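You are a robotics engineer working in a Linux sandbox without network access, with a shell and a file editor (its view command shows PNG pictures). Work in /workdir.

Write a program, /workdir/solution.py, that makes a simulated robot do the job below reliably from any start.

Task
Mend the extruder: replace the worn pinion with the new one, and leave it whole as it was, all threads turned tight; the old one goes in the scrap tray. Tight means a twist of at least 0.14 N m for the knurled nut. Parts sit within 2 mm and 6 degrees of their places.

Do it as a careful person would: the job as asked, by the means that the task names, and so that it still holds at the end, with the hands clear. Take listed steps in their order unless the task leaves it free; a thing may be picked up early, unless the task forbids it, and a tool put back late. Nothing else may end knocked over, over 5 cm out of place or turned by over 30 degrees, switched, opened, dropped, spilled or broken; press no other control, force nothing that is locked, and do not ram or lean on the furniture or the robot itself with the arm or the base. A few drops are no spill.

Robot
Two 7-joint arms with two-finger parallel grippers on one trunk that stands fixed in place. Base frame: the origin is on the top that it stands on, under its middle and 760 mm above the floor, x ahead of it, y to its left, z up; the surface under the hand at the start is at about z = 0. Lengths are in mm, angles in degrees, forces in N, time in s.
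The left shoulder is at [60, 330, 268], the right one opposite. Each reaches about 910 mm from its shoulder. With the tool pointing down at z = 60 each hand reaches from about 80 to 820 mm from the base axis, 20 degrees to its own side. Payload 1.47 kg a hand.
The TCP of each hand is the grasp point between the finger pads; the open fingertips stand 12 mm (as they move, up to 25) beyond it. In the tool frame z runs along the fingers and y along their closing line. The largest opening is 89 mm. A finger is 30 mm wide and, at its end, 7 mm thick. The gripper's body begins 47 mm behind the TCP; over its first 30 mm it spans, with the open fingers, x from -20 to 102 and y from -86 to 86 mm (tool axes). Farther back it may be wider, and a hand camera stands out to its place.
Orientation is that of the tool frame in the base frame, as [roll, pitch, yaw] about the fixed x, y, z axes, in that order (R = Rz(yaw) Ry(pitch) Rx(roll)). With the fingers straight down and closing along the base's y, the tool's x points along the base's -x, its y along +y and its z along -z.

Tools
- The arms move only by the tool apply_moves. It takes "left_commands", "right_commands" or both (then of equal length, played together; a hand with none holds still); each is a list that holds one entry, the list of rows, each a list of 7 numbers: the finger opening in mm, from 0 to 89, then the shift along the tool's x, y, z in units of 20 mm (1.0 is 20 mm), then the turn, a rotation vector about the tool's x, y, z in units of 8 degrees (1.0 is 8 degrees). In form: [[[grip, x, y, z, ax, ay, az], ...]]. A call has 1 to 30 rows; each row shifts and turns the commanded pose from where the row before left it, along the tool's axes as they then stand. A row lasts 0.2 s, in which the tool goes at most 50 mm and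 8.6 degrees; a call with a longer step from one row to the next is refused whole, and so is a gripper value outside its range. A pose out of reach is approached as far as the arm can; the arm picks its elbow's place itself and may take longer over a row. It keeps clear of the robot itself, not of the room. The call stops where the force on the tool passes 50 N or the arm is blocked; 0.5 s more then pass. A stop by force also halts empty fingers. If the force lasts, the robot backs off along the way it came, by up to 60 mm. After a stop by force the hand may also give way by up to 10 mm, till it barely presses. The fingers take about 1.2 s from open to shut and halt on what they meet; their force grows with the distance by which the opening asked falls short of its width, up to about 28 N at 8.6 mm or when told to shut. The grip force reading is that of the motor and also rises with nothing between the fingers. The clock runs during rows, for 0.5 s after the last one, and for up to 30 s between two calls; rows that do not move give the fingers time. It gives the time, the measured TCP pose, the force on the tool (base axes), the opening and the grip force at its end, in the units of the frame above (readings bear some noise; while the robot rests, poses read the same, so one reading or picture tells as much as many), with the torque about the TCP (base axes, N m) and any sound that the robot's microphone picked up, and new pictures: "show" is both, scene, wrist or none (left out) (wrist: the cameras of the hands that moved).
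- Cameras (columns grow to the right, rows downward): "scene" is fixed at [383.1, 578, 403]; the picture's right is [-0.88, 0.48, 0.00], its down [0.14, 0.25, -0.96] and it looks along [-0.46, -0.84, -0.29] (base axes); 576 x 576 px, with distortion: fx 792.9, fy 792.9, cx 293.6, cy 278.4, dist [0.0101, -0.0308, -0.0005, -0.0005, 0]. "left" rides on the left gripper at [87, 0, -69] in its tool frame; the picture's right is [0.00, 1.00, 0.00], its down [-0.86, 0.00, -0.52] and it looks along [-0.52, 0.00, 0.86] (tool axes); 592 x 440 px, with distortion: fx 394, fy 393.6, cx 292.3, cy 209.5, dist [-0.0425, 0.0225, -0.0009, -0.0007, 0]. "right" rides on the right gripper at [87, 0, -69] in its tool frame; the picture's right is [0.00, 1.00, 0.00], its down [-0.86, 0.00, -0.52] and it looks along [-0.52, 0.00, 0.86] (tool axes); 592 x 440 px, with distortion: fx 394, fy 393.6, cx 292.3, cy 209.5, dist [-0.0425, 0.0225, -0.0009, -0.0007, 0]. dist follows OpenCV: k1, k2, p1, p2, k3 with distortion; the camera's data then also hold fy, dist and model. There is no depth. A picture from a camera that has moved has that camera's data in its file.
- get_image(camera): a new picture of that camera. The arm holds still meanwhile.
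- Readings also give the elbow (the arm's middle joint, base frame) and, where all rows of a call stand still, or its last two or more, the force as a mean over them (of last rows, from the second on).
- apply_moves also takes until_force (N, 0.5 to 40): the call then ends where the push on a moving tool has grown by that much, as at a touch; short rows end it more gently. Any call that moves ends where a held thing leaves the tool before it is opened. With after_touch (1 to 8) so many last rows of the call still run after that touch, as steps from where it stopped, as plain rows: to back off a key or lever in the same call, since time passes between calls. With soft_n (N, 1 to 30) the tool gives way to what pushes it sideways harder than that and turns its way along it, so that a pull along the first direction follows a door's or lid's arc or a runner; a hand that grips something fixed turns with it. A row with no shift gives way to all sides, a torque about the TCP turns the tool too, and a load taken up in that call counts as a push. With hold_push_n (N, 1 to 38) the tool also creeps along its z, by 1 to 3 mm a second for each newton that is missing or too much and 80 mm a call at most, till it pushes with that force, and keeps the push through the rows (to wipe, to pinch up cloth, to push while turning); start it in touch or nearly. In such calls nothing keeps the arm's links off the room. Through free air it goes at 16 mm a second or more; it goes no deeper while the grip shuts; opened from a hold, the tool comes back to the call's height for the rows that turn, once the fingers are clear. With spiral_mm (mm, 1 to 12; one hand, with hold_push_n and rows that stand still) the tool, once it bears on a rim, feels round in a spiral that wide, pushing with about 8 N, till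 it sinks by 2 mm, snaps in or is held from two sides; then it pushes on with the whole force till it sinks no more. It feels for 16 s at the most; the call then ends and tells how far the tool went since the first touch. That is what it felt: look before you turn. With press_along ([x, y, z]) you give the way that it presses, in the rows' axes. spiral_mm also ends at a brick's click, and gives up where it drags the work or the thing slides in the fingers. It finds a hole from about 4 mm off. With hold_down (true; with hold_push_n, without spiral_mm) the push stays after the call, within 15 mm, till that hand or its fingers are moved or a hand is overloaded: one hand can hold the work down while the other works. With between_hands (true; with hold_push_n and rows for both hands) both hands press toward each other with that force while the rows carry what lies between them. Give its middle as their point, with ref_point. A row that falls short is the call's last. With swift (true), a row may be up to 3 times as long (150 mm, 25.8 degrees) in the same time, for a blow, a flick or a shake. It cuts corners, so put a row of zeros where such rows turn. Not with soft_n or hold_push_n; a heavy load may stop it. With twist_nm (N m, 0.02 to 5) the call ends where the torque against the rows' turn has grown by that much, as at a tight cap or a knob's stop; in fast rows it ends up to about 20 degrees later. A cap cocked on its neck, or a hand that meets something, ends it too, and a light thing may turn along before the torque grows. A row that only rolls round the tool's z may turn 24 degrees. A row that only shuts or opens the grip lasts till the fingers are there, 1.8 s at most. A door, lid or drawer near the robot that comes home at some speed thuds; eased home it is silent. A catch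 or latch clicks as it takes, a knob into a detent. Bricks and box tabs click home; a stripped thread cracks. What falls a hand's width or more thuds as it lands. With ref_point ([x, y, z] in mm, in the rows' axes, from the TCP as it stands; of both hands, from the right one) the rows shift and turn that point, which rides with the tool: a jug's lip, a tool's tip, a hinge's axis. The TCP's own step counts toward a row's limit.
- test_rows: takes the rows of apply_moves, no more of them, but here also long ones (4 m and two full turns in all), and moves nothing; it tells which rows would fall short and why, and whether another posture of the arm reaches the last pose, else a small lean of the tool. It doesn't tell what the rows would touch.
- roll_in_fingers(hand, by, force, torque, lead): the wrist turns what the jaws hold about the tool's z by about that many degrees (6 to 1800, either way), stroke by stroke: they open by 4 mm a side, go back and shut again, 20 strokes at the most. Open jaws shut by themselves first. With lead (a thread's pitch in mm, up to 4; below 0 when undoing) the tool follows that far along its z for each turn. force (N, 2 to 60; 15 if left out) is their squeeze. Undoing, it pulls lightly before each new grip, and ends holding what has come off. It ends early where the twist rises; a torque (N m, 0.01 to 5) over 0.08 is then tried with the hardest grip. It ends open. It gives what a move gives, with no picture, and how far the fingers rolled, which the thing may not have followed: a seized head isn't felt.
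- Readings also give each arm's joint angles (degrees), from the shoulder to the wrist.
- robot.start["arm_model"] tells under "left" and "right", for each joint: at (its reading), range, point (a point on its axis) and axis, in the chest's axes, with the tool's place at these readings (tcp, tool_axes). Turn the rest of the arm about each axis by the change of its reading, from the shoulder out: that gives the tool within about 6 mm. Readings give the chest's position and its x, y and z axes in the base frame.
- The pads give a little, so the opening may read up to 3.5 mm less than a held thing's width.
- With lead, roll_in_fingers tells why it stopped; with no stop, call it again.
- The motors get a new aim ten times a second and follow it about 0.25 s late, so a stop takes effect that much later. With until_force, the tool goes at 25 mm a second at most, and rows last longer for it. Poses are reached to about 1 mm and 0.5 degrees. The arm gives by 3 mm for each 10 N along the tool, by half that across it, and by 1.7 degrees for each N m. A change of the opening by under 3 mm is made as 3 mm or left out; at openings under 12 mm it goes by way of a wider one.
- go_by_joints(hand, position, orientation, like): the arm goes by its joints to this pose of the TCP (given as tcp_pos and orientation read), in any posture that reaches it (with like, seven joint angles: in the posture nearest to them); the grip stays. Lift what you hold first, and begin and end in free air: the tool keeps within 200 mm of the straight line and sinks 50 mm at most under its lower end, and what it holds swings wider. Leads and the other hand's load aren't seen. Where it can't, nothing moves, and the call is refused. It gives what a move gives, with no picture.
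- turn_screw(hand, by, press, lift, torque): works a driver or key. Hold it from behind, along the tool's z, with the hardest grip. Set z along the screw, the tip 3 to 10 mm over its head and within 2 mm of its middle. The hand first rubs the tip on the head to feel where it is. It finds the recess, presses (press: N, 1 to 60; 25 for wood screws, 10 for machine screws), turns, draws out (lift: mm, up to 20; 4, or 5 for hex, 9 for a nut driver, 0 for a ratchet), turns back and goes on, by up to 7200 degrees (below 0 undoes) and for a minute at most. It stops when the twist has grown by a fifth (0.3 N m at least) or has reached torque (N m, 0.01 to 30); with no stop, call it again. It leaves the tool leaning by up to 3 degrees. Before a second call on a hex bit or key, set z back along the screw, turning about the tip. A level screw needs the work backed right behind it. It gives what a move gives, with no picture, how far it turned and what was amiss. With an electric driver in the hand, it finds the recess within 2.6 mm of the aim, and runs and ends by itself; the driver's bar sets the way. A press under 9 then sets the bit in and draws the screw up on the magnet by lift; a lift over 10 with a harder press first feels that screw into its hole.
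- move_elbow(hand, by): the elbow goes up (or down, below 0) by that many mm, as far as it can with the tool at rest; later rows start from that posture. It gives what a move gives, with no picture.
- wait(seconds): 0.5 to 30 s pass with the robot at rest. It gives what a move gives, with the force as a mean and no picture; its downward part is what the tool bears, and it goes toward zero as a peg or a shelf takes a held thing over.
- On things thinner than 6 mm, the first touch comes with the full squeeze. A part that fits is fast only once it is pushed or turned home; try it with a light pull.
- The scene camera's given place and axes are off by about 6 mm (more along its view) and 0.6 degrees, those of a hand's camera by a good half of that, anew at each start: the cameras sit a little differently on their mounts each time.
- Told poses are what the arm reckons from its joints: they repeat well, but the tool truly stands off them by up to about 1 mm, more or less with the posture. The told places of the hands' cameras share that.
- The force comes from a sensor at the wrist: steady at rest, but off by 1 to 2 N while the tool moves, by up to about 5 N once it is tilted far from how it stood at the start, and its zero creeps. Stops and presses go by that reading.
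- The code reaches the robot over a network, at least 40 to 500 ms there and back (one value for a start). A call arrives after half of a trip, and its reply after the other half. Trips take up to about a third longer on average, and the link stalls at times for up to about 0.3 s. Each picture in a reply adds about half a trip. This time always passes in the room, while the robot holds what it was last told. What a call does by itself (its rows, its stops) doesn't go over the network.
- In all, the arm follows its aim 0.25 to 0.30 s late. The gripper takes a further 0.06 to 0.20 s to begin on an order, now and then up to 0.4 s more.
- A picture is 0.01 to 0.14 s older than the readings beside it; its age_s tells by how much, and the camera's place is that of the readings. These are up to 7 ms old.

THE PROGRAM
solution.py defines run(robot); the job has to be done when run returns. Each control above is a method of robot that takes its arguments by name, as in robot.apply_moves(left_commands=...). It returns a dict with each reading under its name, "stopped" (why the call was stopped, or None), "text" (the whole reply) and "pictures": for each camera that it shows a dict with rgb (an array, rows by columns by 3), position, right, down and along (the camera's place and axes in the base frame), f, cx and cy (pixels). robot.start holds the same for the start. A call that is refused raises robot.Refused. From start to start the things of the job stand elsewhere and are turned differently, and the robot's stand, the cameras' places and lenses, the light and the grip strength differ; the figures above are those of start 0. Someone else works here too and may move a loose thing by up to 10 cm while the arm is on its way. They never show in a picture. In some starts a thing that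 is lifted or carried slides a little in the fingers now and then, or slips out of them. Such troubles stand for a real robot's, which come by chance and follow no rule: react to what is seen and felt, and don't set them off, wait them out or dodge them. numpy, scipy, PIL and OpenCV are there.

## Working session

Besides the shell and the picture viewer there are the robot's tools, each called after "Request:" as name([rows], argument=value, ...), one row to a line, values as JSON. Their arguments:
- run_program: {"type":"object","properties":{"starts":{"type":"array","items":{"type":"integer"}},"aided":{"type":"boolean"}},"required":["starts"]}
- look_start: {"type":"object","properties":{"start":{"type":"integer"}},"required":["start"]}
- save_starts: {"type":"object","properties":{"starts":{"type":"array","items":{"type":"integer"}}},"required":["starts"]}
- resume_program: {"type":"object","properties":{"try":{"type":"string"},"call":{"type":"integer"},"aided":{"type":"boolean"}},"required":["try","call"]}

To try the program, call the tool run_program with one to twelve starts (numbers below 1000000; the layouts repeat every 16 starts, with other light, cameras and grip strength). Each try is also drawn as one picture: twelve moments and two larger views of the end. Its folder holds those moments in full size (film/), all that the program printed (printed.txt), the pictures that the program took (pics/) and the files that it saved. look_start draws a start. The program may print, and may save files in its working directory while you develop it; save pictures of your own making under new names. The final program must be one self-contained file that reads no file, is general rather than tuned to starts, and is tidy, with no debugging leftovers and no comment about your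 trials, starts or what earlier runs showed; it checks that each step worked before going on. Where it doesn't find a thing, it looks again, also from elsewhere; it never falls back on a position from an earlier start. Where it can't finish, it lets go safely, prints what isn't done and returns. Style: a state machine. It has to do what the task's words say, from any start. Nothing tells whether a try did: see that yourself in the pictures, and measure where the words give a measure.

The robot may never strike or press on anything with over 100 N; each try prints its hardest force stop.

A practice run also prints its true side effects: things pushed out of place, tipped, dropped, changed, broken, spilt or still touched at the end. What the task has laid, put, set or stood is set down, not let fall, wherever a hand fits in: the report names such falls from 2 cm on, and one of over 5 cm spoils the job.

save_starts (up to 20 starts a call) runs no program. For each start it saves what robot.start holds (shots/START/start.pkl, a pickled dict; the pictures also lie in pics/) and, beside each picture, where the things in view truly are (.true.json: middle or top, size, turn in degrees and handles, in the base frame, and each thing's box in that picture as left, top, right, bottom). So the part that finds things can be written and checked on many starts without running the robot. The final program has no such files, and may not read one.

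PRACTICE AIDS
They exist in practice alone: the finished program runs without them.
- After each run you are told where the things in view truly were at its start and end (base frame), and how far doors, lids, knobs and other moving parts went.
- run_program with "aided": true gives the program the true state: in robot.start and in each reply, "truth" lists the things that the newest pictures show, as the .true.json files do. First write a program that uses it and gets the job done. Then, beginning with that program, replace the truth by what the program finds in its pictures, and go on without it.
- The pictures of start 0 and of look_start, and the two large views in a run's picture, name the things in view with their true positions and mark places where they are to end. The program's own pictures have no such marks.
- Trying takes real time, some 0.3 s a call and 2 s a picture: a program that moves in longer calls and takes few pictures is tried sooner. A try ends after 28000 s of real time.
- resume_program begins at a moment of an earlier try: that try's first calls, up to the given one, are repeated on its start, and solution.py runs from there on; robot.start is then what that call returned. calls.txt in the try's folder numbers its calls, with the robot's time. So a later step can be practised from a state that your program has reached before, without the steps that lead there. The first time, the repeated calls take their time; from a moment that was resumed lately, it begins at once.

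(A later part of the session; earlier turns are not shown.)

```bash
cd /workdir; ls; ls runs | tail -5; wc -l src/*.py; cat src/a_head.py src/d_hand.py
```

```text
dev
pics
runs
shots
solution.py
src
start0
014_start98
014_start99
015_start98
016_start98
017_start97
   62 src/a_head.py
  185 src/b_view.py
  194 src/c_find.py
  169 src/d_hand.py
  117 src/e_room.py
  305 src/f_work.py
  311 src/g_job.py
 1343 total
"""Mend the extruder: swap its worn pinion for the new one and close it up again.

The left hand does the work, guided by its own camera and by touch; the right arm stands aside.
Lengths are in mm, angles in degrees, forces in N and twists in N m, all in the base frame.
"""
from dataclasses import dataclass
from enum import Enum, auto
from itertools import combinations, product

import cv2
import numpy as np
from scipy import ndimage
from scipy.optimize import least_squares
from scipy.spatial.transform import Rotation

# The extruder and its parts.
STUD_SPACING = 60.0
SHAFT_OFFSET = 3.0
NUT_SEAT, COVER_SEAT, PINION_SEAT = 76.0, 68.0, 50.0
STUD_TOP, SHAFT_TOP = 84.0, 72.2
NUT_DIAMETER, NUT_HEIGHT, NUT_BORE = 22.0, 14.0, 7.4
PINION_DIAMETER, PINION_HEIGHT, PINION_BORE = 16.0, 17.0, 5.2
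COVER_LENGTH, COVER_WIDTH, COVER_HEIGHT, COVER_BORE = 76.0, 30.0, 8.0, 5.5
TRAY_LENGTH, TRAY_WIDTH, TRAY_RIM, TRAY_FLOOR = 102.0, 82.0, 22.0, 4.0
THREAD_PITCH = 0.8
TWIST_NEEDED, TWIST_AIM = 0.14, 0.21

# The hand, in its tool frame.
FINGER_REACH, FINGER_HALF_WIDTH = 25.0, 15.0
CAMERA_PLACE = np.array([87.0, 0.0, -69.0])
LEFT_SHOULDER, RIGHT_SHOULDER = np.array([60.0, 330.0, 268.0]), np.array([60.0, -330.0, 268.0])
WORK_AREA = np.array([[-45.0, -290.0], [400.0, 290.0]])
UP = np.array([0.0, 0.0, 1.0])


def heading(angle):
    """The level unit vector at this angle from the base's x axis."""
    return np.array([np.cos(np.radians(angle)), np.sin(np.radians(angle)), 0.0])


def angle_of(vector):
    return float(np.degrees(np.arctan2(vector[1], vector[0])))


def wrap(angle, period=360.0):
    return (angle + period / 2) % period - period / 2


def gap(a, b):
    """The level distance between two points."""
    return float(np.hypot(a[0] - b[0], a[1] - b[1]))


def at_height(point, z):
    return np.array([point[0], point[1], z], float)


def beyond_rectangle(offsets, yaw, length, width):
    """How far these offsets from a level rectangle's middle lie outside it (below 0: inside)."""
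    return np.maximum(np.abs(offsets @ heading(yaw)) - length / 2, np.abs(offsets @ heading(yaw + 90)) - width / 2)


# ---------------------------------------------------------------------------------------------
# The hand
# ---------------------------------------------------------------------------------------------

class Trouble(Exception):
    """A step did not work out."""


class Slipped(Trouble):
    """What the hand carried has left the fingers."""


@dataclass
class Pose:
    """A tool pose. The camera's side faces yaw; with tilt the fingers point toward that side."""
    place: np.ndarray
    yaw: float
    tilt: float = 0.0

    @property
    def axes(self):
        return Rotation.from_euler("ZXY", [self.yaw, 180, self.tilt], degrees=True).as_matrix()

    @classmethod
    def putting(cls, tool_point, target, yaw, tilt=0.0):
        """The pose that brings a point of the tool frame to a target, with the wrist's roll in range."""
        pose = cls(np.zeros(3), yaw, tilt)
        pose.place = target - pose.axes @ tool_point
        pose.yaw = pose.bearing + wrap(yaw - pose.bearing)
        return pose

    @property
    def bearing(self):
        return angle_of(self.place - LEFT_SHOULDER)

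    def shifted(self, shift):
        return Pose(self.place + shift, self.yaw, self.tilt)

    def backed(self, distance):
        return self.shifted(-distance * self.axes[:, 2])

    def toward(self, other, share):
        return Pose(self.place + share * (other.place - self.place), self.yaw + share * (other.yaw - self.yaw),
                    self.tilt + share * (other.tilt - self.tilt))

    def steps_to(self, other, step, turn):
        """Evenly spaced poses after this one up to the other."""
        count = int(np.ceil(max(np.linalg.norm(other.place - self.place) / step, 1e-3,
                                np.hypot(other.yaw - self.yaw, other.tilt - self.tilt) / turn)))
        return [self.toward(other, (index + 1) / count) for index in range(count)]


class Hand:
    """The left hand. Every move starts from the measured pose."""

    def __init__(self, robot):
        self.robot = robot
        self.reading = robot.start
        self.mount = np.zeros(6)
        self.opening = 89.0
        self.load = None
        self._yaw = 0.0

    def read(self, name):
        return np.array(self.reading["left_" + name], float)

    @property
    def axes(self):
        return Rotation.from_euler("xyz", self.read("orientation"), degrees=True).as_matrix()

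    @property
    def pose(self):
        axes = self.axes
        self._yaw += wrap(angle_of(axes[:, 1]) + 90 - self._yaw)
        return Pose(self.read("tcp_pos"), self._yaw, float(np.degrees(np.arctan2(axes[2, 0], -axes[2, 2]))))

    @property
    def width(self):
        return float(self.read("grip_width"))

    def to_tool(self, point):
        return (point - self.read("tcp_pos")) @ self.axes

    def from_tool(self, point):
        return self.read("tcp_pos") + self.axes @ point

    def view(self):
        return View(self.robot.get_image(camera="left")["pictures"]["left"], self.width, self.mount)

    def play(self, rows, **options):
        """Run rows of motion; returns why they were stopped, or None."""
        for first in range(0, len(rows), 30):
            commands = [[[float(value) for value in row] for row in rows[first:first + 30]]]
            self.reading = self.robot.apply_moves(left_commands=commands, **options)
            stopped = self.reading["stopped"]
            if self.load is not None and self.opening == 0 and self.width < self.load.width - 5:
                raise Slipped(f"the {self.load.name} slipped out of the fingers")
            if stopped:
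                return stopped
        return None

    def still(self, count=1, opening=None):
        return [[self.opening if opening is None else opening, 0, 0, 0, 0, 0, 0]] * count

    def spin(self, angle, step=22.5, opening=None):
        """Rows that turn the upright tool counter-clockwise as seen from above."""
        count = int(np.ceil(abs(angle) / step))
        return [[self.opening if opening is None else opening, 0, 0, 0, 0, 0, -angle / count / 8]] * count

    def rows_through(self, poses, step, turn, opening=None):
        last, axes, rows = self.pose, self.axes, []
        for goal in poses:
            for pose in last.steps_to(goal, step, turn):
                shift = (pose.place - last.place) @ axes
                twist = Rotation.from_matrix(axes.T @ pose.axes).as_rotvec(degrees=True)
                rows.append([self.opening if opening is None else opening, *shift / 20, *twist / 8])
                last, axes = pose, pose.axes
        return rows

    def reaches(self, poses, opening=None):
        """Whether the arm can pass through these poses, clear of the robot itself."""
        rows = [[float(value) for value in row] for row in self.rows_through(poses, 150, 30, opening)]
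        try:
            return "left hand would fall short" not in self.robot.test_rows(left_commands=[rows])
        except self.robot.Refused:
            return False

    def move(self, *poses, step=35.0, tolerance=1.5):
        """Go through poses in free air and correct what is missing at the last one."""
        rows = self.rows_through(poses, step, 7.5)
        for _ in range(3):
            stopped = self.play(rows + self.still())
            self._yaw = poses[-1].yaw
            if stopped:
                raise Trouble(f"the hand was stopped on its way: {stopped}")
            now, goal = self.pose, poses[-1]
            miss = np.linalg.norm(now.place - goal.place)
            if miss < tolerance and np.hypot(now.yaw - goal.yaw, now.tilt - goal.tilt) < 1.0:
                return
            rows = self.rows_through([goal], step, 7.5)
        if miss > 4:
            raise Trouble("the arm does not reach a pose")

    def feel(self, pose, force=3.0, step=1.5):
        """Go slowly to a pose; returns whether the hand touched something first."""
        return bool(self.play(self.rows_through([pose], step, 7.5), until_force=force))

    def open(self, opening):
        self.load, self.opening = None, float(opening)
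        if abs(self.width - opening) > 1.5:
            self.play(self.still())

    def grip(self, part):
        """Shut the fingers; returns whether something of the part's width lies between them."""
        self.opening = 0.0
        self.play(self.still())
        if part.width - 2.5 < self.width < part.width + part.slack:
            self.load = part
        return self.load is part

    def swing(self, side, pose, joints):
        """Take either arm by its joints to a pose, in the posture nearest to these joint angles."""
        orientation = Rotation.from_matrix(pose.axes).as_euler("xyz", degrees=True).tolist()
        self.reading = self.robot.go_by_joints(hand=side, position=pose.place.tolist(),
                                               orientation=orientation, like=list(joints))
        if side == "left":
            self._yaw = pose.yaw
```

```bash
cd /workdir; cat src/g_job.py; cat dev/debug.py dev/mk.py
```

```text
# ---------------------------------------------------------------------------------------------
# The job
# ---------------------------------------------------------------------------------------------

STROKE_YAWS = (-110.0, 70.0)
THREAD_STROKES = 12
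NUT_REST = 81.0
NARROW_OPENING = 22.0


class State(Enum):
    SURVEY = auto()
    UNDO_NUT = auto()
    LIFT_COVER = auto()
    SCRAP_WORN = auto()
    FIT_PINION = auto()
    FIT_COVER = auto()
    FIT_NUT = auto()
    CHECK = auto()
    RECOVER = auto()
    GIVE_UP = auto()
    DONE = auto()


class Repair(Worker):
    """The state machine. Each state's method does one step and returns the next state."""

    def __init__(self, robot):
        super().__init__(robot)
        self.scrapped = False
        self.tight = []
        self.setbacks = 0

    def run(self):
        state = State.SURVEY
        while state is not State.DONE:
            try:
                state = getattr(self, "on_" + state.name.lower())()
            except (Trouble, self.hand.robot.Refused) as trouble:
                print(f"{state.name}: {trouble}")
                self.setbacks += 1
                if state is State.GIVE_UP:
                    return
                state = State.RECOVER if self.setbacks <= 8 else State.GIVE_UP

    def next_step(self):
        """The first step of the job that is not done."""
        if self.bench.extruder is None or self.bench.tray is None:
            return State.SURVEY
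        if self.worn.fitted:
            if any(nut.fitted for nut in self.nuts):
                return State.UNDO_NUT
            return State.LIFT_COVER if self.cover.fitted else State.SCRAP_WORN
        for done, state in ((self.scrapped, State.SCRAP_WORN), (self.new.fitted, State.FIT_PINION),
                            (self.cover.fitted, State.FIT_COVER), (len(self.tight) == 2, State.FIT_NUT)):
            if not done:
                return state
        return State.CHECK

    # Places on the extruder

    def on_extruder(self, along, z):
        middle, yaw = self.bench.extruder
        return at_height(middle + along * heading(yaw), z)

    @property
    def lengthwise(self):
        """The hand's yaw whose fingers close across the extruder."""
        return wrap(self.bench.extruder[1] + 90, 180) - 90

    def see_cover_seated(self):
        """Look at the cover on the extruder and take the extruder's place from it."""
        self.cover.place, self.cover.yaw = self.on_extruder(0, COVER_SEAT), self.bench.extruder[1]
        views = [self.hand.view()]
        while not self.sight(self.cover, views[-1], within=3):
            if len(views) == 3:
                return False
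            views.append(self.look(self.cover.top, distance=150, unlike=views))
        self.bench.extruder = (self.cover.place, self.cover.yaw)
        return True

    # States

    def on_survey(self):
        hand = self.hand
        hand.open(89)
        hand.swing("right", Pose(np.array([100.0, -720.0, 330.0]), -84.0), (-84, -5, 0, 125, 0, 50, 0))
        hand.swing("left", survey_poses()[0], (61, -64, 0, 153, 0, 82, 42))
        views = self.survey()
        pairs = [pair for view in views if (pair := find_nut_pair(view))]
        if not pairs:
            raise Trouble("the extruder's nuts are not to be seen")
        middle = np.median(pairs, axis=0).mean(0)
        close = []
        for yaw, tilt, back, z in ((-135, 0, 25, 150), (-90, 10, 10, 145), (-45, 15, 10, 160), (0, 0, 25, 140), (45, 0, 25, 150)):
            pose = Pose(at_height(middle - back * heading(yaw), z), yaw, tilt)
            if hand.reaches([pose]):
                hand.move(pose, tolerance=5)
                close.append(hand.view())
        tops = calibrate(views + close, hand.mount)
        if tops is None:
            raise Trouble("the views of the extruder do not agree")
        middle, yaw = tops.mean(0), angle_of(tops[1] - tops[0])
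        holes = [hole for view in close if (hole := find_shaft_hole(view, at_height(middle, NUT_SEAT))) is not None]
        if not holes:
            raise Trouble("the cover's shaft hole is not to be seen")
        if (np.median(holes, axis=0) - middle) @ heading(yaw) < 0:
            yaw += 180
        for nut, top in zip(self.nuts, tops):
            nut.place = at_height(top, NUT_SEAT)
        self.bench.extruder = (middle, yaw)
        self.find_tray(views + close)
        self.bench.learn(views + close)
        self.find(self.new, views + close)
        self.bench.learn(views + close)
        return self.next_step()

    def reach_nut(self, nut, yaw):
        """Put the open fingers round a nut on its stud."""
        hand = self.hand
        hand.open(nut.opening)
        self.travel(Pose.putting(grip_point(nut, 0), nut.middle, yaw).backed(40))
        if not self.sight(nut, hand.view(), within=6):
            raise Trouble("the nut is not on its stud")
        pose = Pose.putting(grip_point(nut, 0), nut.middle, yaw)
        hand.move(pose.backed(16), step=20, tolerance=0.6)
        if not self.close_on(nut, pose, nut.opening):
            raise Trouble("the fingers do not get round the nut")
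        return pose

    def pulls_back(self, lift, rest_force):
        """Raise the hand a little; returns whether what it holds is still fast."""
        hand = self.hand
        hand.play(hand.rows_through([hand.pose.shifted(lift * UP)], 2, 5) + hand.still(3))
        return hand.read("contact_force")[2] < rest_force - 1.6

    def stroke_back(self, pose):
        """Let go of the nut, turn back to a pose and grip it again; returns the force without it."""
        hand, nut = self.hand, self.hand.load
        hand.load, hand.opening = None, nut.opening
        hand.play(hand.still() + hand.spin(pose.yaw - hand.pose.yaw) + hand.still())
        if np.linalg.norm(hand.pose.place - pose.place) > 0.7:
            hand.move(pose)
        rest_force = hand.read("contact_force")[2]
        if not hand.grip(nut):
            raise Trouble("the nut is no longer between the fingers")
        return rest_force

    def on_undo_nut(self):
        hand, nut = self.hand, next(nut for nut in self.nuts if nut.fitted)
        start, rest_force = self.reach_nut(nut, STROKE_YAWS[0]), None
        for stroke in range(1, 2 * THREAD_STROKES + 1):
            hand.play(hand.spin(180))
            if stroke >= THREAD_STROKES:
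                low = hand.pose
                if not self.pulls_back(2, rest_force) and not self.pulls_back(3, rest_force):
                    break
                hand.move(low, tolerance=3)
            rest_force = self.stroke_back(start.shifted(min(stroke, THREAD_STROKES) * THREAD_PITCH / 2 * UP))
        else:
            raise Trouble("the nut does not come off")
        nut.fitted = False
        hand.move(hand.pose.shifted(10 * UP), step=10, tolerance=3)
        self.check_hold(nut)
        self.park(nut)
        return self.next_step()

    def lift_off(self, part, opening, pin_top):
        """Take a part that sits on pins straight up off them."""
        hand = self.hand
        pose = Pose.putting(grip_point(part, 0), part.middle, self.lengthwise)
        rest_force = hand.read("contact_force")[2]
        hand.move(pose.backed(14), step=15, tolerance=0.6)
        if not self.close_on(part, pose, opening):
            raise Trouble(f"the fingers do not get round the {part.name}")
        self.check_hold(part)
        seat = part.place
        if self.pulls_back(3, rest_force - 1) and self.pulls_back(3, rest_force - 1):
            hand.feel(pose)
            raise Trouble(f"the {part.name} sticks")
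        part.fitted = False
        hand.move(pose.shifted((pin_top + 5 - seat[2]) * UP), step=5, tolerance=3)
        return seat

    def on_lift_cover(self):
        cover = self.cover
        self.hand.open(cover.opening)
        self.travel(Pose(self.on_extruder(0, 140), self.lengthwise))
        if not self.see_cover_seated():
            raise Trouble("the cover is not to be seen on the extruder")
        self.travel(Pose(self.on_extruder(0, 125), self.lengthwise))
        seat = self.lift_off(cover, cover.opening, STUD_TOP)
        self.bench.extruder = (seat, cover.yaw)
        self.park(cover)
        return self.next_step()

    def on_scrap_worn(self):
        hand, worn = self.hand, self.worn
        if worn.fitted:
            hand.open(NARROW_OPENING)
            worn.place = self.on_extruder(SHAFT_OFFSET, PINION_SEAT)
            self.travel(Pose(at_height(worn.place, 125), self.lengthwise))
            self.lift_off(worn, NARROW_OPENING, SHAFT_TOP)
        elif hand.load is not worn:
            self.pick(worn)
        for _ in range(3):
            middle, yaw = self.bench.tray
            floor = at_height(middle, TRAY_FLOOR + worn.rise)
            options = [(tilt + abs(along) / 3 + abs(across) / 2,
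                        Pose.putting(worn.hold, floor + along * heading(yaw) + across * heading(yaw + 90), turn, tilt))
                       for along, across, turn, tilt in product((0, -16, 16), (0, -8, 8), range(0, 360, 45), (0, 20))]
            pose, way = self.choose(options, NARROW_OPENING, 55, but=worn, tries=144)
            hand.move(*way, step=30)
            view = hand.view()
            yellow, seen = view.sample(tray_yellow(view), level_grid(at_height(middle, TRAY_FLOOR), 30, 2, yaw))
            if yellow[seen].mean() > 0.7:
                break
            self.find_tray([view])
        else:
            raise Trouble("the scrap tray does not stay in sight")
        self.lower(worn, pose, [], NARROW_OPENING + 4)
        worn.place = at_height(worn.place, TRAY_FLOOR)
        if not self.sight(worn, hand.view(), within=25):
            raise Trouble("the worn pinion is not to be seen in the tray")
        self.scrapped = True
        return self.next_step()

    def fit(self, part, seat, pin_top, yaw, opening):
        """Fetch a part and seat it; if it does not go on, set it down and take it afresh."""
        for _ in range(4):
            self.fetch(part)
            if self.slide_on(part, seat, pin_top, yaw()):
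                part.fitted = True
                self.hand.open(opening)
                return
            self.park(part)
        raise Trouble(f"the {part.name} does not go on")

    def on_fit_pinion(self):
        self.fit(self.new, self.on_extruder(SHAFT_OFFSET, PINION_SEAT), SHAFT_TOP, lambda: self.lengthwise, NARROW_OPENING)
        yaw = self.bench.extruder[1]
        self.bench.extruder = (self.new.place - SHAFT_OFFSET * heading(yaw), yaw)
        self.hand.move(self.hand.pose.backed(50), step=15, tolerance=3)
        return self.next_step()

    def on_fit_cover(self):
        cover = self.cover
        self.fit(cover, self.on_extruder(0, COVER_SEAT), STUD_TOP,
                 lambda: self.bench.extruder[1] - round(cover.hold_yaw / 180) * 180, cover.opening)
        self.hand.move(self.hand.pose.backed(50), step=15, tolerance=3)
        if not self.see_cover_seated():
            raise Trouble("the cover is not to be seen on the extruder")
        return self.next_step()

    def tighten(self, nut, rest_twist):
        """Turn a seated nut on in small steps; returns the greatest twist that it took."""
        hand, peak = self.hand, 0.0
        for _ in range(16):
            if hand.pose.yaw < STROKE_YAWS[0] - 10:
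                self.stroke_back(Pose(hand.pose.place, STROKE_YAWS[0] + 90))
            twist = hand.read("torque")[2] - rest_twist
            hand.play(hand.spin(-float(np.clip(70 * (TWIST_AIM - twist), 3, 8)), step=4) + hand.still(2))
            twist = hand.read("torque")[2] - rest_twist
            if twist >= TWIST_AIM or TWIST_NEEDED + 0.04 < peak and twist < peak - 0.03:
                return max(peak, twist)
            peak = max(peak, twist)
        return peak

    def on_fit_nut(self):
        hand, nut = self.hand, next(nut for nut in self.nuts if nut not in self.tight)
        if not nut.fitted:
            stud = self.on_extruder(STUD_SPACING * (self.nuts.index(nut) - 0.5), NUT_REST)
            self.fit(nut, stud, STUD_TOP, lambda: STROKE_YAWS[1], nut.opening)
            hand.move(hand.pose.backed(30), step=15, tolerance=3)
        rest_twist = hand.read("torque")[2]
        start = self.reach_nut(nut, STROKE_YAWS[1])
        for stroke in range(1, 2 * THREAD_STROKES + 1):
            press = [[0, 0, 0, 0.8 / 20, 0, 0, 0]]
            if hand.play(press + hand.spin(-180, step=22.5 if stroke < THREAD_STROKES - 2 else 12), twist_nm=0.08):
                break
            sunk = min(stroke * THREAD_PITCH / 2, nut.place[2] - NUT_SEAT)
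            self.stroke_back(start.shifted(-sunk * UP))
        else:
            raise Trouble("the nut does not come down on the cover")
        twist = self.tighten(nut, rest_twist)
        nut.place = at_height(nut.place, NUT_SEAT)
        hand.open(nut.opening)
        hand.move(hand.pose.backed(45), step=15, tolerance=3)
        if twist < TWIST_NEEDED + 0.02:
            raise Trouble(f"the nut took only {twist:.2f} N m")
        print(f"A nut is tight at {twist:.2f} N m after {stroke} strokes.")
        self.tight.append(nut)
        self.see_cover_seated()
        return self.next_step()

    def on_check(self):
        self.hand.open(89)
        self.travel(survey_poses()[1])
        print("The extruder is mended.")
        return State.DONE

    def on_recover(self):
        raise Trouble("no recovery")

    def on_give_up(self):
        print("gave up")
        return State.DONE


def run(robot):
    Repair(robot).run()

# ======== development wrapper ========
import pickle, base64, zlib, traceback, time
np.set_printoptions(precision=1, suppress=True, linewidth=200)
class Spy:
    def __init__(s, robot):
        s._r = robot; s.start = robot.start; s.Refused = robot.Refused; s.n = 0; s.truth = {}; s.tests = 0; s.t = 0
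    def __getattr__(s, name):
        f = getattr(s._r, name)
        def call(**kw):
            s.n += 1
            rep = f(**kw)
            if name == 'test_rows': s.tests += 1; return rep
            for t in rep.get('truth', []): s.truth.setdefault(t['name'], {}); 
            if name == 'get_image':
                if 'truth' in rep: LOG('    pic', s.n, ' '.join(f"{t['name'].replace('extruder ', '')[:6]}{[int(v) for v in t['centre']]}{t['yaw']:.0f}/{t['tilt']}".replace(' ', '') for t in rep['truth'] if any(k in t['name'] for k in ('knurled', 'pinion', 'extruder', 'tray'))))
                else: LOG('    pic', s.n)
                return rep
            s.t = rep['t']
            opts = {k: v for k, v in kw.items() if not k.endswith('commands')} if name == 'apply_moves' else name
            ex = {k: v for k, v in rep.items() if k not in ('text', 'truth', 'pictures', 't', 'stopped') and not k.startswith(('left', 'right', 'chest'))}
            LOG('   ', s.n, rep['t'], f"T{s.tests}" if s.tests else '', len(kw.get('left_commands', [[]])[0]), rep['left_tcp_pos'], rep['left_orientation'], 'F', rep['left_contact_force'], 'Tz', rep['left_torque'][2], 'w', rep['left_grip_width'], opts or '', ex or '', (rep['stopped'] or '')[:170])
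            s.tests = 0
            return rep
        return call
_log = open('log.txt', 'w')
def LOG(*a): print(*a, file=_log, flush=True)
def fmt(v):
    if isinstance(v, Part): return f"<{v.name} {v.place} {v.yaw:.1f}{' lying' if v.lying else ''} hold {v.hold}>"
    if isinstance(v, Pose): return f"P({v.place} {v.yaw:.0f} {v.tilt:.0f})"
    if isinstance(v, (tuple, list)): return '[' + ' '.join(fmt(x) for x in v[:3]) + ']' if len(v) < 8 else f'[{len(v)}]'
    if isinstance(v, (View,)) or callable(v): return ''
    if isinstance(v, float): return f'{v:.2f}'
    return str(v)
def trace(cls, name):
    f = getattr(cls, name)
    def g(self, *a, **k):
        if name.startswith('on_'):
            n = self.hand.robot.n; LOG('==', name, 'call', n, 't', self.hand.robot.t)
            r, rd = self.hand.robot, self.hand.reading; self.hand.robot = self.hand.reading = None; grid = self.bench.grid; self.bench.grid = None
            open(f'state_{n}.b64', 'w').write(base64.b64encode(zlib.compress(pickle.dumps(dump(self)))).decode())
            self.hand.robot, self.hand.reading, self.bench.grid = r, rd, grid
        try: out = f(self, *a, **k)
        except Exception as e: LOG('!!', name, repr(e)); raise
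        LOG(' ', name, *[fmt(x) for x in a], '->', fmt(out))
        return out
    setattr(cls, name, g)
def dump(job):
    P = job.bench.parts
    d = {k: v for k, v in vars(job).items() if k not in ('hand', 'bench', 'nuts', 'cover', 'worn', 'new', 'tight')}
    return dict(job=d, tight=[P.index(p) for p in job.tight], parts=[dict(vars(p)) for p in P], bench={k: v for k, v in vars(job.bench).items() if k not in ('parts', 'grid')},
                mount=job.hand.mount, opening=job.hand.opening, yaw=job.hand._yaw, load=None if job.hand.load is None else P.index(job.hand.load))
def restore(job, b):
    d = pickle.loads(zlib.decompress(base64.b64decode(b))); P = job.bench.parts
    vars(job).update(d['job']); job.tight = [P[i] for i in d['tight']]
    for p, v in zip(P, d['parts']): vars(p).update(v)
    vars(job.bench).update(d['bench']); job.hand.mount[:] = d['mount']; job.hand.opening = d['opening']; job.hand._yaw = d['yaw']; job.hand.load = None if d['load'] is None else P[d['load']]
for _n in [n for n in dir(Repair) if n.startswith('on_') and n != 'on_extruder'] + ['sight', 'inspect', 'find', 'find_tray', 'pick', 'check_hold', 'choose', 'slide_on', 'tighten', 'pulls_back', 'see_cover_seated', 'close_on', 'lower']:
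    if hasattr(Repair, _n): trace(Repair, _n)
def run(robot):
    job = Repair(Spy(robot))
    if STATE:
        restore(job, STATE); Repair.on_survey = lambda self: getattr(State, FIRST) if FIRST else self.next_step()
    if HOOK: exec(HOOK, globals())
    try: job.run()
    except Exception:
        print(traceback.format_exc()[-900:]); LOG(traceback.format_exc())
    LOG('mount', job.hand.mount, 'end', job.hand.robot.t)
import sys, glob, argparse
a=argparse.ArgumentParser(); a.add_argument('--state'); a.add_argument('--first',default=''); a.add_argument('--hook'); a.add_argument('--final',action='store_true'); a=a.parse_args()
src=''.join(open(f).read() for f in sorted(glob.glob('/workdir/src/[a-z]_*.py')))
open('/workdir/dev/sol.py','w').write(src)
if not a.final:
    src+=f"\nSTATE={open(a.state).read() if a.state else ''!r}\nFIRST={a.first!r}\nHOOK={open(a.hook).read() if a.hook else ''!r}\n"+open('/workdir/dev/debug.py').read()
open('/workdir/solution.py','w').write(src); compile(src,'solution.py','exec')
```

```bash
cd /workdir; cat src/f_work.py src/e_room.py
```

```text
# ---------------------------------------------------------------------------------------------
# Skills: going, looking, taking and putting
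# ---------------------------------------------------------------------------------------------

ALL_YAWS = range(0, 360, 15)
TIP_FROM, TIP_TO = 45.0, -20.0
SURVEY = [((250, 130, 380), -20, 12), ((290, -10, 350), 0, 10), ((230, -150, 370), -20, 15),
          ((120, -130, 370), -90, 22), ((130, 110, 330), -135, 25)]


def survey_poses():
    return [Pose.putting(CAMERA_PLACE, np.array(camera, float), yaw, tilt) for camera, yaw, tilt in SURVEY]


def grip_point(part, tilt):
    """Where the part's middle is to lie in the tool frame. A leaning finger takes it with its low corner."""
    if tilt == 0 and not part.lying:
        return np.array([0, 0, FINGER_REACH - part.grip_depth + part.height / 2])
    lean, rise = np.radians(abs(tilt)), part.rise - 1.5
    run = min(rise / np.tan(2 * lean + 1e-6), FINGER_HALF_WIDTH * np.cos(lean))
    return np.array([np.copysign(1, tilt) * (run * np.cos(lean) + rise * np.sin(lean) - FINGER_HALF_WIDTH), 0,
                     FINGER_REACH + run * np.sin(lean) - rise * np.cos(lean)])


class Worker:
    """The hand, the bench and the parts, with the skills that the job is made of."""

    def __init__(self, robot):
        self.hand = Hand(robot)
        self.nuts = [Part("nut", NUT_DIAMETER, NUT_DIAMETER, NUT_HEIGHT, grip_depth=12, play=5) for _ in range(2)]
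        self.cover = Part("cover", COVER_LENGTH, COVER_WIDTH, COVER_HEIGHT, grip_depth=6.5, play=6)
        self.worn, self.new = (Part(name, PINION_DIAMETER, PINION_DIAMETER, PINION_HEIGHT, grip_depth=9, play=6)
                               for name in ("worn pinion", "new pinion"))
        self.new.fitted = False
        self.bench = Bench([*self.nuts, self.cover, self.worn, self.new])

    # Going

    def route(self, goal, then=(), opening=None):
        """The lowest way to a pose that is clear of the bench and in reach, or None."""
        hand, start = self.hand, self.hand.pose
        heights, points = self.bench.heights(but=hand.load), hand_points(hand.width, hand.load)
        for level in (0, 70, 100, 125, 150, 180):
            ends = [Pose(at_height(end.place, max(level, end.place[2])), end.yaw, end.tilt) for end in (start, goal)]
            if not any(self.bench.intrusion(heights, pose, points, 10) for pose in ends[0].steps_to(ends[1], 15, 10)):
                break
        middle = Pose(np.array([190.0, 0.0, max(level, 160)]), (start.yaw + goal.yaw) / 2, 10.0)
        risen = [Pose(at_height(end.place, max(140, end.place[2])), end.yaw, end.tilt) for end in ends]
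        for way in ([*ends, goal], [risen[0], middle, risen[1], goal]):
            if hand.reaches([*way, *then], opening):
                return way
        return None

    def travel(self, goal):
        way = self.route(goal)
        if way is None:
            raise Trouble("there is no clear way for the arm")
        self.hand.move(*way)

    def choose(self, options, opening, standoff, but=None, tries=60):
        """Of (cost, pose) options, the best that is clear and in reach, and the way to its standoff."""
        heights, points, yaw = self.bench.heights(but=but), hand_points(opening, None), self.hand.pose.yaw
        ranked = sorted(((cost + self.bench.intrusion(heights, pose, points, 1) + abs(pose.yaw - yaw) / 60, index)
                         for index, (cost, pose) in enumerate(options) if abs(pose.yaw - pose.bearing) < 163))
        for _, index in ranked[:tries]:
            pose = options[index][1]
            way = self.route(pose.backed(standoff), [pose], opening)
            if way:
                return pose, way
        raise Trouble("there is no clear pose for the hand")

    # Looking

    def look(self, target, distance=165.0, tilt=20.0, unlike=()):
        """A view of a point, if possible from another side than the views given."""
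        sight_line = CAMERA_PLACE + distance * np.array([-np.sin(np.radians(20)), 0, np.cos(np.radians(20))])
        sides = [angle_of(-view.told_axes[:, 1]) for view in unlike]
        options = [(abs(lean - tilt) + sum(max(0, 110 - abs(wrap(yaw - side))) for side in sides),
                    Pose.putting(sight_line, target, yaw, lean))
                   for yaw, lean in product(range(0, 360, 30), (0, 10, 20, 30, 40))]
        self.hand.move(*self.choose(options, self.hand.width, 0.0)[1])
        return self.hand.view()

    def survey(self):
        """Views of the whole bench."""
        views = []
        for pose in survey_poses():
            way = self.route(pose)
            if way:
                self.hand.move(*way, step=45, tolerance=5)
                views.append(self.hand.view())
        return views

    def feature(self, part):
        if part in self.nuts:
            return lambda view: np.clip(blueness(view.smooth()) / 0.3, 0, 1)
        return brassiness if part is self.new else steeliness

    def sight(self, part, view, within=14.0):
        """Correct a part's place from a view if it shows near where it is thought to be."""
        top, yaw = part.top, part.yaw
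        if part is self.cover:
            found, yaw = fit_cover(view, top, yaw) or find_cover(view, top[2]) or (None, yaw)
            sightings = [found]
        elif part.lying or part is self.worn:
            sightings = find_spots([view], self.feature(part), part.middle[2] + 3, part.width / 2)
        elif part is self.new:
            sightings = [find_upright_pinion(view, top, top[2], within)]
        else:
            sightings = find_nuts(view, top[2])
        sightings = [found for found in sightings if found is not None and gap(found, top) < within]
        if sightings:
            part.place, part.yaw = at_height(min(sightings, key=lambda found: gap(found, top)), part.place[2]), yaw
        return bool(sightings)

    def inspect(self, part, guess):
        """Look at a guessed place from several sides; if the part is there, learn just how it lies."""
        views, sightings = [], []
        part.place, part.lying = at_height(guess, 0.0), False
        while len(views) < 3 and len(sightings) < 2:
            views.append(self.look(part.top, tilt=10, unlike=views))
            if self.sight(part, views[-1], within=22):
                sightings.append((views[-1], views[-1].project(part.top)))
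        if len(sightings) == 2:
            base = triangulate(sightings)[2] - part.height
            base = base if base > 3 else 0.0
            part.place = at_height(np.mean([view.locate(pixel, base + part.height) for view, pixel in sightings], 0), base)
            return True
        if part is not self.new:
            return False
        part.place, part.lying = at_height(guess, 0.0), True
        spots = [spot for spot in find_spots(views, brassiness, part.rise + 3) if gap(spot, guess) < 15]
        if spots:
            part.place = at_height(spots[0], 0.0)
            part.yaw = way_to_teeth(views, part.middle)
        return bool(spots)

    def find(self, part, views=None):
        """Search for a part: in the views given or near where it was, then all over the bench."""
        last = part.place
        searches = [lambda: views or [self.look(at_height(last, 0.0), distance=300)], self.survey, self.survey]
        for search in searches:
            part.place = None
            pictures = search()
            if part is self.cover:
                guesses = [found[0] for view in pictures if (found := find_cover(view, part.height))]
            else:
                guesses = find_spots(pictures, self.feature(part), part.height - 3, part.width / 2)
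            known = [other.place for other in self.bench.loose()]
            guesses = [guess for guess in guesses if all(gap(guess, place) > 12 for place in known)]
            if any(self.inspect(part, guess) for guess in guesses[:2]):
                return
        part.place = None
        raise Trouble(f"the {part.name} is not to be found")

    def find_tray(self, views=()):
        """Find the scrap tray in the views given, else in new ones."""
        def nearby():
            return [self.look(self.bench.tray[0], distance=280)] if self.bench.tray else []

        for search in (lambda: views, nearby, self.survey):
            found = [tray for view in search() if (tray := find_tray(view))]
            if found:
                middle = np.median([tray[0] for tray in found], axis=0)
                self.bench.tray = min(found, key=lambda tray: gap(tray[0], middle))
                return
        raise Trouble("the scrap tray is not to be found")

    # Taking and putting

    def grasps(self, part):
        """The (cost, pose) options for taking a part from the bench."""
        if part is self.cover:
            ways = [(abs(tilt) * 3, part.yaw + turn, tilt) for turn in (0, 180) for tilt in (0, 15)]
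        elif part.lying:
            ways = [(0, part.yaw, TIP_FROM)]
            ways += [(30 + tilt + turn % 180 / 9, part.yaw + turn, tilt) for turn in (0, 90, 180, 270) for tilt in (0, 15, 30)]
        else:
            ways = [(cost, yaw, tilt) for yaw in ALL_YAWS for cost, tilt in ((0, 0), (40, 30), (45, 15), (60, -15))]
        return [(cost, Pose.putting(grip_point(part, tilt), part.middle, yaw, tilt)) for cost, yaw, tilt in ways]

    def close_on(self, part, pose, opening):
        """From just behind a grasp pose, feel in and grip; without the part, let go and back out."""
        hand = self.hand
        hand.open(opening)
        touched = hand.feel(pose, force=4.0, step=2.5)
        if (not touched or np.linalg.norm(hand.pose.place - pose.place) < 1.5) and hand.grip(part):
            part.hold = hand.to_tool(part.middle) * (1, 0, 1)
            part.hold_yaw = part.yaw - hand.pose.yaw
            return True
        hand.open(opening)
        hand.move(pose.backed(40), step=15)
        return False

    def pick(self, part):
        """Take a part from the bench, looking at it up to the last moment."""
        hand = self.hand
        for _ in range(6):
            hand.open(part.opening)
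            grasp, way = self.choose(self.grasps(part), part.opening, 60, but=part)
            hand.move(*way)
            planned = part.place
            for standoff in (26, 18):
                if not self.sight(part, hand.view()) or gap(part.place, planned) > 6:
                    self.find(part)
                    break
                yaw = grasp.yaw + (wrap(part.yaw - grasp.yaw, 180) if part is self.cover else 0)
                grasp = Pose.putting(grip_point(part, grasp.tilt), part.middle, yaw, grasp.tilt)
                hand.move(grasp.backed(standoff), step=20, tolerance=0.8)
            else:
                if self.close_on(part, grasp, part.opening):
                    self.check_hold(part)
                    hand.move(hand.pose.shifted(12 * UP), step=10, tolerance=3)
                    return grasp
        raise Trouble(f"the {part.name} could not be picked up")

    def check_hold(self, part):
        """Measure where an upright part sits in the fingers; returns how far it has moved there."""
        hand = self.hand
        part.place, part.yaw = hand.from_tool(part.hold) - part.rise * UP, hand.pose.yaw + part.hold_yaw
        if part.lying or part is self.worn or not self.sight(part, hand.view()):
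            return None
        before, part.hold = part.hold, hand.to_tool(part.middle)
        return float(np.linalg.norm(part.hold - before))

    def lower(self, part, pose, way, opening):
        """Carry a part along a way, lower it till it touches and let go."""
        hand = self.hand
        hand.move(*way, pose.backed(9), step=30)
        if not hand.feel(pose.shifted(-8 * UP)):
            raise Trouble(f"the {part.name} finds nothing to stand on")
        part.place, part.yaw = at_height(hand.from_tool(part.hold), 0.0), hand.pose.yaw + part.hold_yaw
        hand.open(opening)
        hand.move(hand.pose.backed(60), step=20, tolerance=3)

    def put_down(self, part, tilt, fits=lambda spot, yaw: 0.0):
        """Set the part in the hand down on a free spot; `fits` may add a cost for a spot and a yaw."""
        heights, options = self.bench.heights(but=part), []
        underside = np.array([(x * (part.length / 2 + 8), y * (part.width / 2 + 8), 0)
                              for x in np.linspace(-1, 1, 9) for y in (-1, 0, 1)])
        rise = part.rise if not part.lying or tilt != TIP_TO else np.hypot(part.width, part.height) / 2 + 2
        for rank, spot in enumerate(self.bench.free_spots(part)):
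            for yaw in range(0, 360, 30):
                crowding = self.bench.intrusion(heights, Pose(spot, yaw), underside)
                options.append((2 * rank + crowding + fits(spot, yaw),
                                Pose.putting(part.hold, spot + rise * UP, yaw, tilt)))
        self.lower(part, *self.choose(options, part.opening, 35, but=part), part.opening)

    def park(self, part):
        """Set a part aside upright and see that it stands."""
        self.put_down(part, round(self.hand.pose.tilt / 5) * 5)
        if not self.sight(part, self.hand.view()):
            self.find(part)

    def right(self, part, grasp):
        """Bring a lying part in the hand a step nearer to standing upright."""
        if grasp.tilt == TIP_FROM:
            self.put_down(part, TIP_TO)
        else:
            heights, points = self.bench.heights(but=part), hand_points(part.opening, None)

            def room_to_tip(spot, yaw):
                pose = Pose.putting(grip_point(part, TIP_FROM), spot + part.rise * UP, yaw + part.hold_yaw, TIP_FROM)
                return self.bench.intrusion(heights, pose, points, 1) + abs(wrap(pose.yaw - pose.bearing - 180)) / 6 \
                    + 100 * (abs(pose.yaw - pose.bearing) > 150)

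            self.put_down(part, grasp.tilt, room_to_tip)
        if not self.inspect(part, part.place):
            self.find(part)

    def fetch(self, part):
        """End up holding the part upright in the upright hand, setting it out better first if need be."""
        for _ in range(6):
            grasp = self.pick(part)
            if part.lying:
                self.right(part, grasp)
            elif grasp.tilt:
                self.park(part)
            else:
                return
        raise Trouble(f"the {part.name} could not be stood upright")

    def slide_on(self, part, seat, pin_top, yaw):
        """Lower the part in the hand over its pins down to its seat; returns whether it got there."""
        hand = self.hand

        def over(z):
            return Pose.putting(part.hold, at_height(seat, z + part.rise), yaw)

        self.travel(over(max(pin_top, STUD_TOP) + 14))
        moved = self.check_hold(part)
        if moved is None or moved > 1.5:
            return False
        hand.move(over(pin_top + 3), step=10, tolerance=0.6)
        goal = over(seat[2])
        hand.feel(goal.shifted(-2.5 * UP), step=1.2)
        if hand.pose.place[2] > goal.place[2] + 1.5:
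            hand.play(hand.still(3), hold_push_n=6, spiral_mm=4)
        if abs(hand.pose.place[2] - goal.place[2]) < 1.5:
            part.place = at_height(hand.from_tool(part.hold), seat[2])
            return True
        hand.move(hand.pose.shifted((STUD_TOP + 10 - seat[2]) * UP), step=8, tolerance=3)
        return False


# ---------------------------------------------------------------------------------------------
# The bench
# ---------------------------------------------------------------------------------------------

@dataclass(eq=False)
class Part:
    """A loose part. `place` is the middle of its underside; `yaw` is the way that its long side points."""
    name: str
    length: float
    width: float
    height: float
    grip_depth: float
    play: float
    slack: float = 2.0
    place: np.ndarray = None
    yaw: float = 0.0
    lying: bool = False
    fitted: bool = True
    hold: np.ndarray = None
    hold_yaw: float = 0.0

    @property
    def opening(self):
        return self.width + 2 * self.play

    @property
    def rise(self):
        return (self.width if self.lying else self.height) / 2

    @property
    def middle(self):
        return self.place + self.rise * UP

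    @property
    def top(self):
        return self.place + 2 * self.rise * UP


def hand_points(opening, load):
    """Points on the outside of the hand and of what it holds, in the tool frame."""
    points = [(x, side * (opening / 2 + out), z) for side in (-1, 1) for x in (-15, -7, 0, 7, 15)
              for out, z in ((1, 25), (7, 25), (10, 10), (14, -10), (22, -30))]
    points += [(x, y * (opening / 2 + 42), z) for x in (-20, 10, 40, 70, 102)
               for y in (-1, -0.5, 0, 0.5, 1) for z in (-47, -77)]
    points += [(*(radius * heading(turn))[:2], z) for turn in range(0, 360, 30)
               for radius, z in ((42, -90), (48, -130), (52, -180), (65, -240))]
    if load is not None:
        points += [(x * load.length / 2, y * load.width / 2, FINGER_REACH - load.grip_depth + load.height)
                   for x in np.linspace(-1, 1, 7) for y in (-1, 0, 1)]
    return np.array(points)


class Bench:
    """A map of what stands on the bench and how high it may be."""
    STEP = 2.0

    def __init__(self, parts):
        self.grid = bench_grid(3.0, self.STEP)
        self.clutter = np.zeros(self.grid.shape[:2], bool)
        self.parts = parts
        self.extruder = None
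        self.tray = None

    def beyond(self, middle, yaw, length, width):
        return beyond_rectangle(self.grid - middle, yaw, length, width)

    def learn(self, views):
        """Take the clutter from views; the tray and the loose parts are tracked by themselves."""
        clutter = bare_share(views, self.grid) < 0.5
        if self.tray:
            clutter &= self.beyond(*self.tray, TRAY_LENGTH, TRAY_WIDTH) > 5
        for part in self.loose():
            clutter &= self.beyond(part.place, part.yaw, part.length, part.width) > 5
        self.clutter = ndimage.binary_opening(clutter, np.ones((3, 3)))

    def loose(self, but=None):
        return [part for part in self.parts if part is not but and not part.fitted and part.place is not None]

    def heights(self, but=None):
        """Likely heights: a thing is taken to be the taller the wider it is."""
        depth = ndimage.distance_transform_edt(ndimage.binary_closing(self.clutter, np.ones((3, 3)))) * self.STEP
        heights = np.minimum(np.where(depth > 0, 4 + 3 * depth, 0), 85)
        if self.extruder:
            heights[self.beyond(*self.extruder, 84, 72) < 0] = 66
            heights[self.beyond(*self.extruder, 84, 32) < 0] = NUT_SEAT + NUT_HEIGHT
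        if self.tray:
            beyond = self.beyond(*self.tray, TRAY_LENGTH, TRAY_WIDTH)
            heights[beyond < 0] = TRAY_RIM
            heights[beyond < -5] = TRAY_FLOOR - 1
        for part in self.loose(but):
            inside = self.beyond(part.place, part.yaw, part.length, part.width) < 1
            heights[inside] = np.maximum(heights[inside], part.top[2])
        return ndimage.maximum_filter(heights, 3)

    def at(self, image, points):
        """The values of a map under these points."""
        cells = np.round((points - self.grid[0, 0])[..., :2] / self.STEP).astype(int)
        return image[np.clip(cells[..., 1], 0, image.shape[0] - 1), np.clip(cells[..., 0], 0, image.shape[1] - 1)]

    def intrusion(self, heights, pose, points, margin=0.0):
        """How deep the points of a hand at this pose would reach into things, summed up."""
        points = pose.place + points @ pose.axes.T
        return float(np.maximum(self.at(heights, points) + margin - points[:, 2], 0).sum())

    def free_spots(self, part, roomy=0.0):
        """Bare places where the upright hand can set this part down, best first."""
        taken = self.heights(but=part) > 0
        for other in self.loose(but=part):
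            taken |= self.beyond(other.place, other.yaw, other.length, other.width) < 10
        room = ndimage.distance_transform_edt(np.pad(~taken, 1))[1:-1, 1:-1] * self.STEP
        away = [np.linalg.norm((self.grid - point)[..., :2], axis=2)
                for point in (LEFT_SHOULDER, RIGHT_SHOULDER, np.zeros(3), self.extruder[0])]
        handy = (away[0] > 240) & (away[1] > 220) & (away[2] > 150) & (room > part.opening / 2 + 8)
        score = np.minimum(room, part.length / 2 + 25 + roomy) - 0.08 * away[3]
        return [at_height(spot, 0.0) for spot in peaks(np.where(handy, score, -50), self.grid, -20, 8, count=12)]
```

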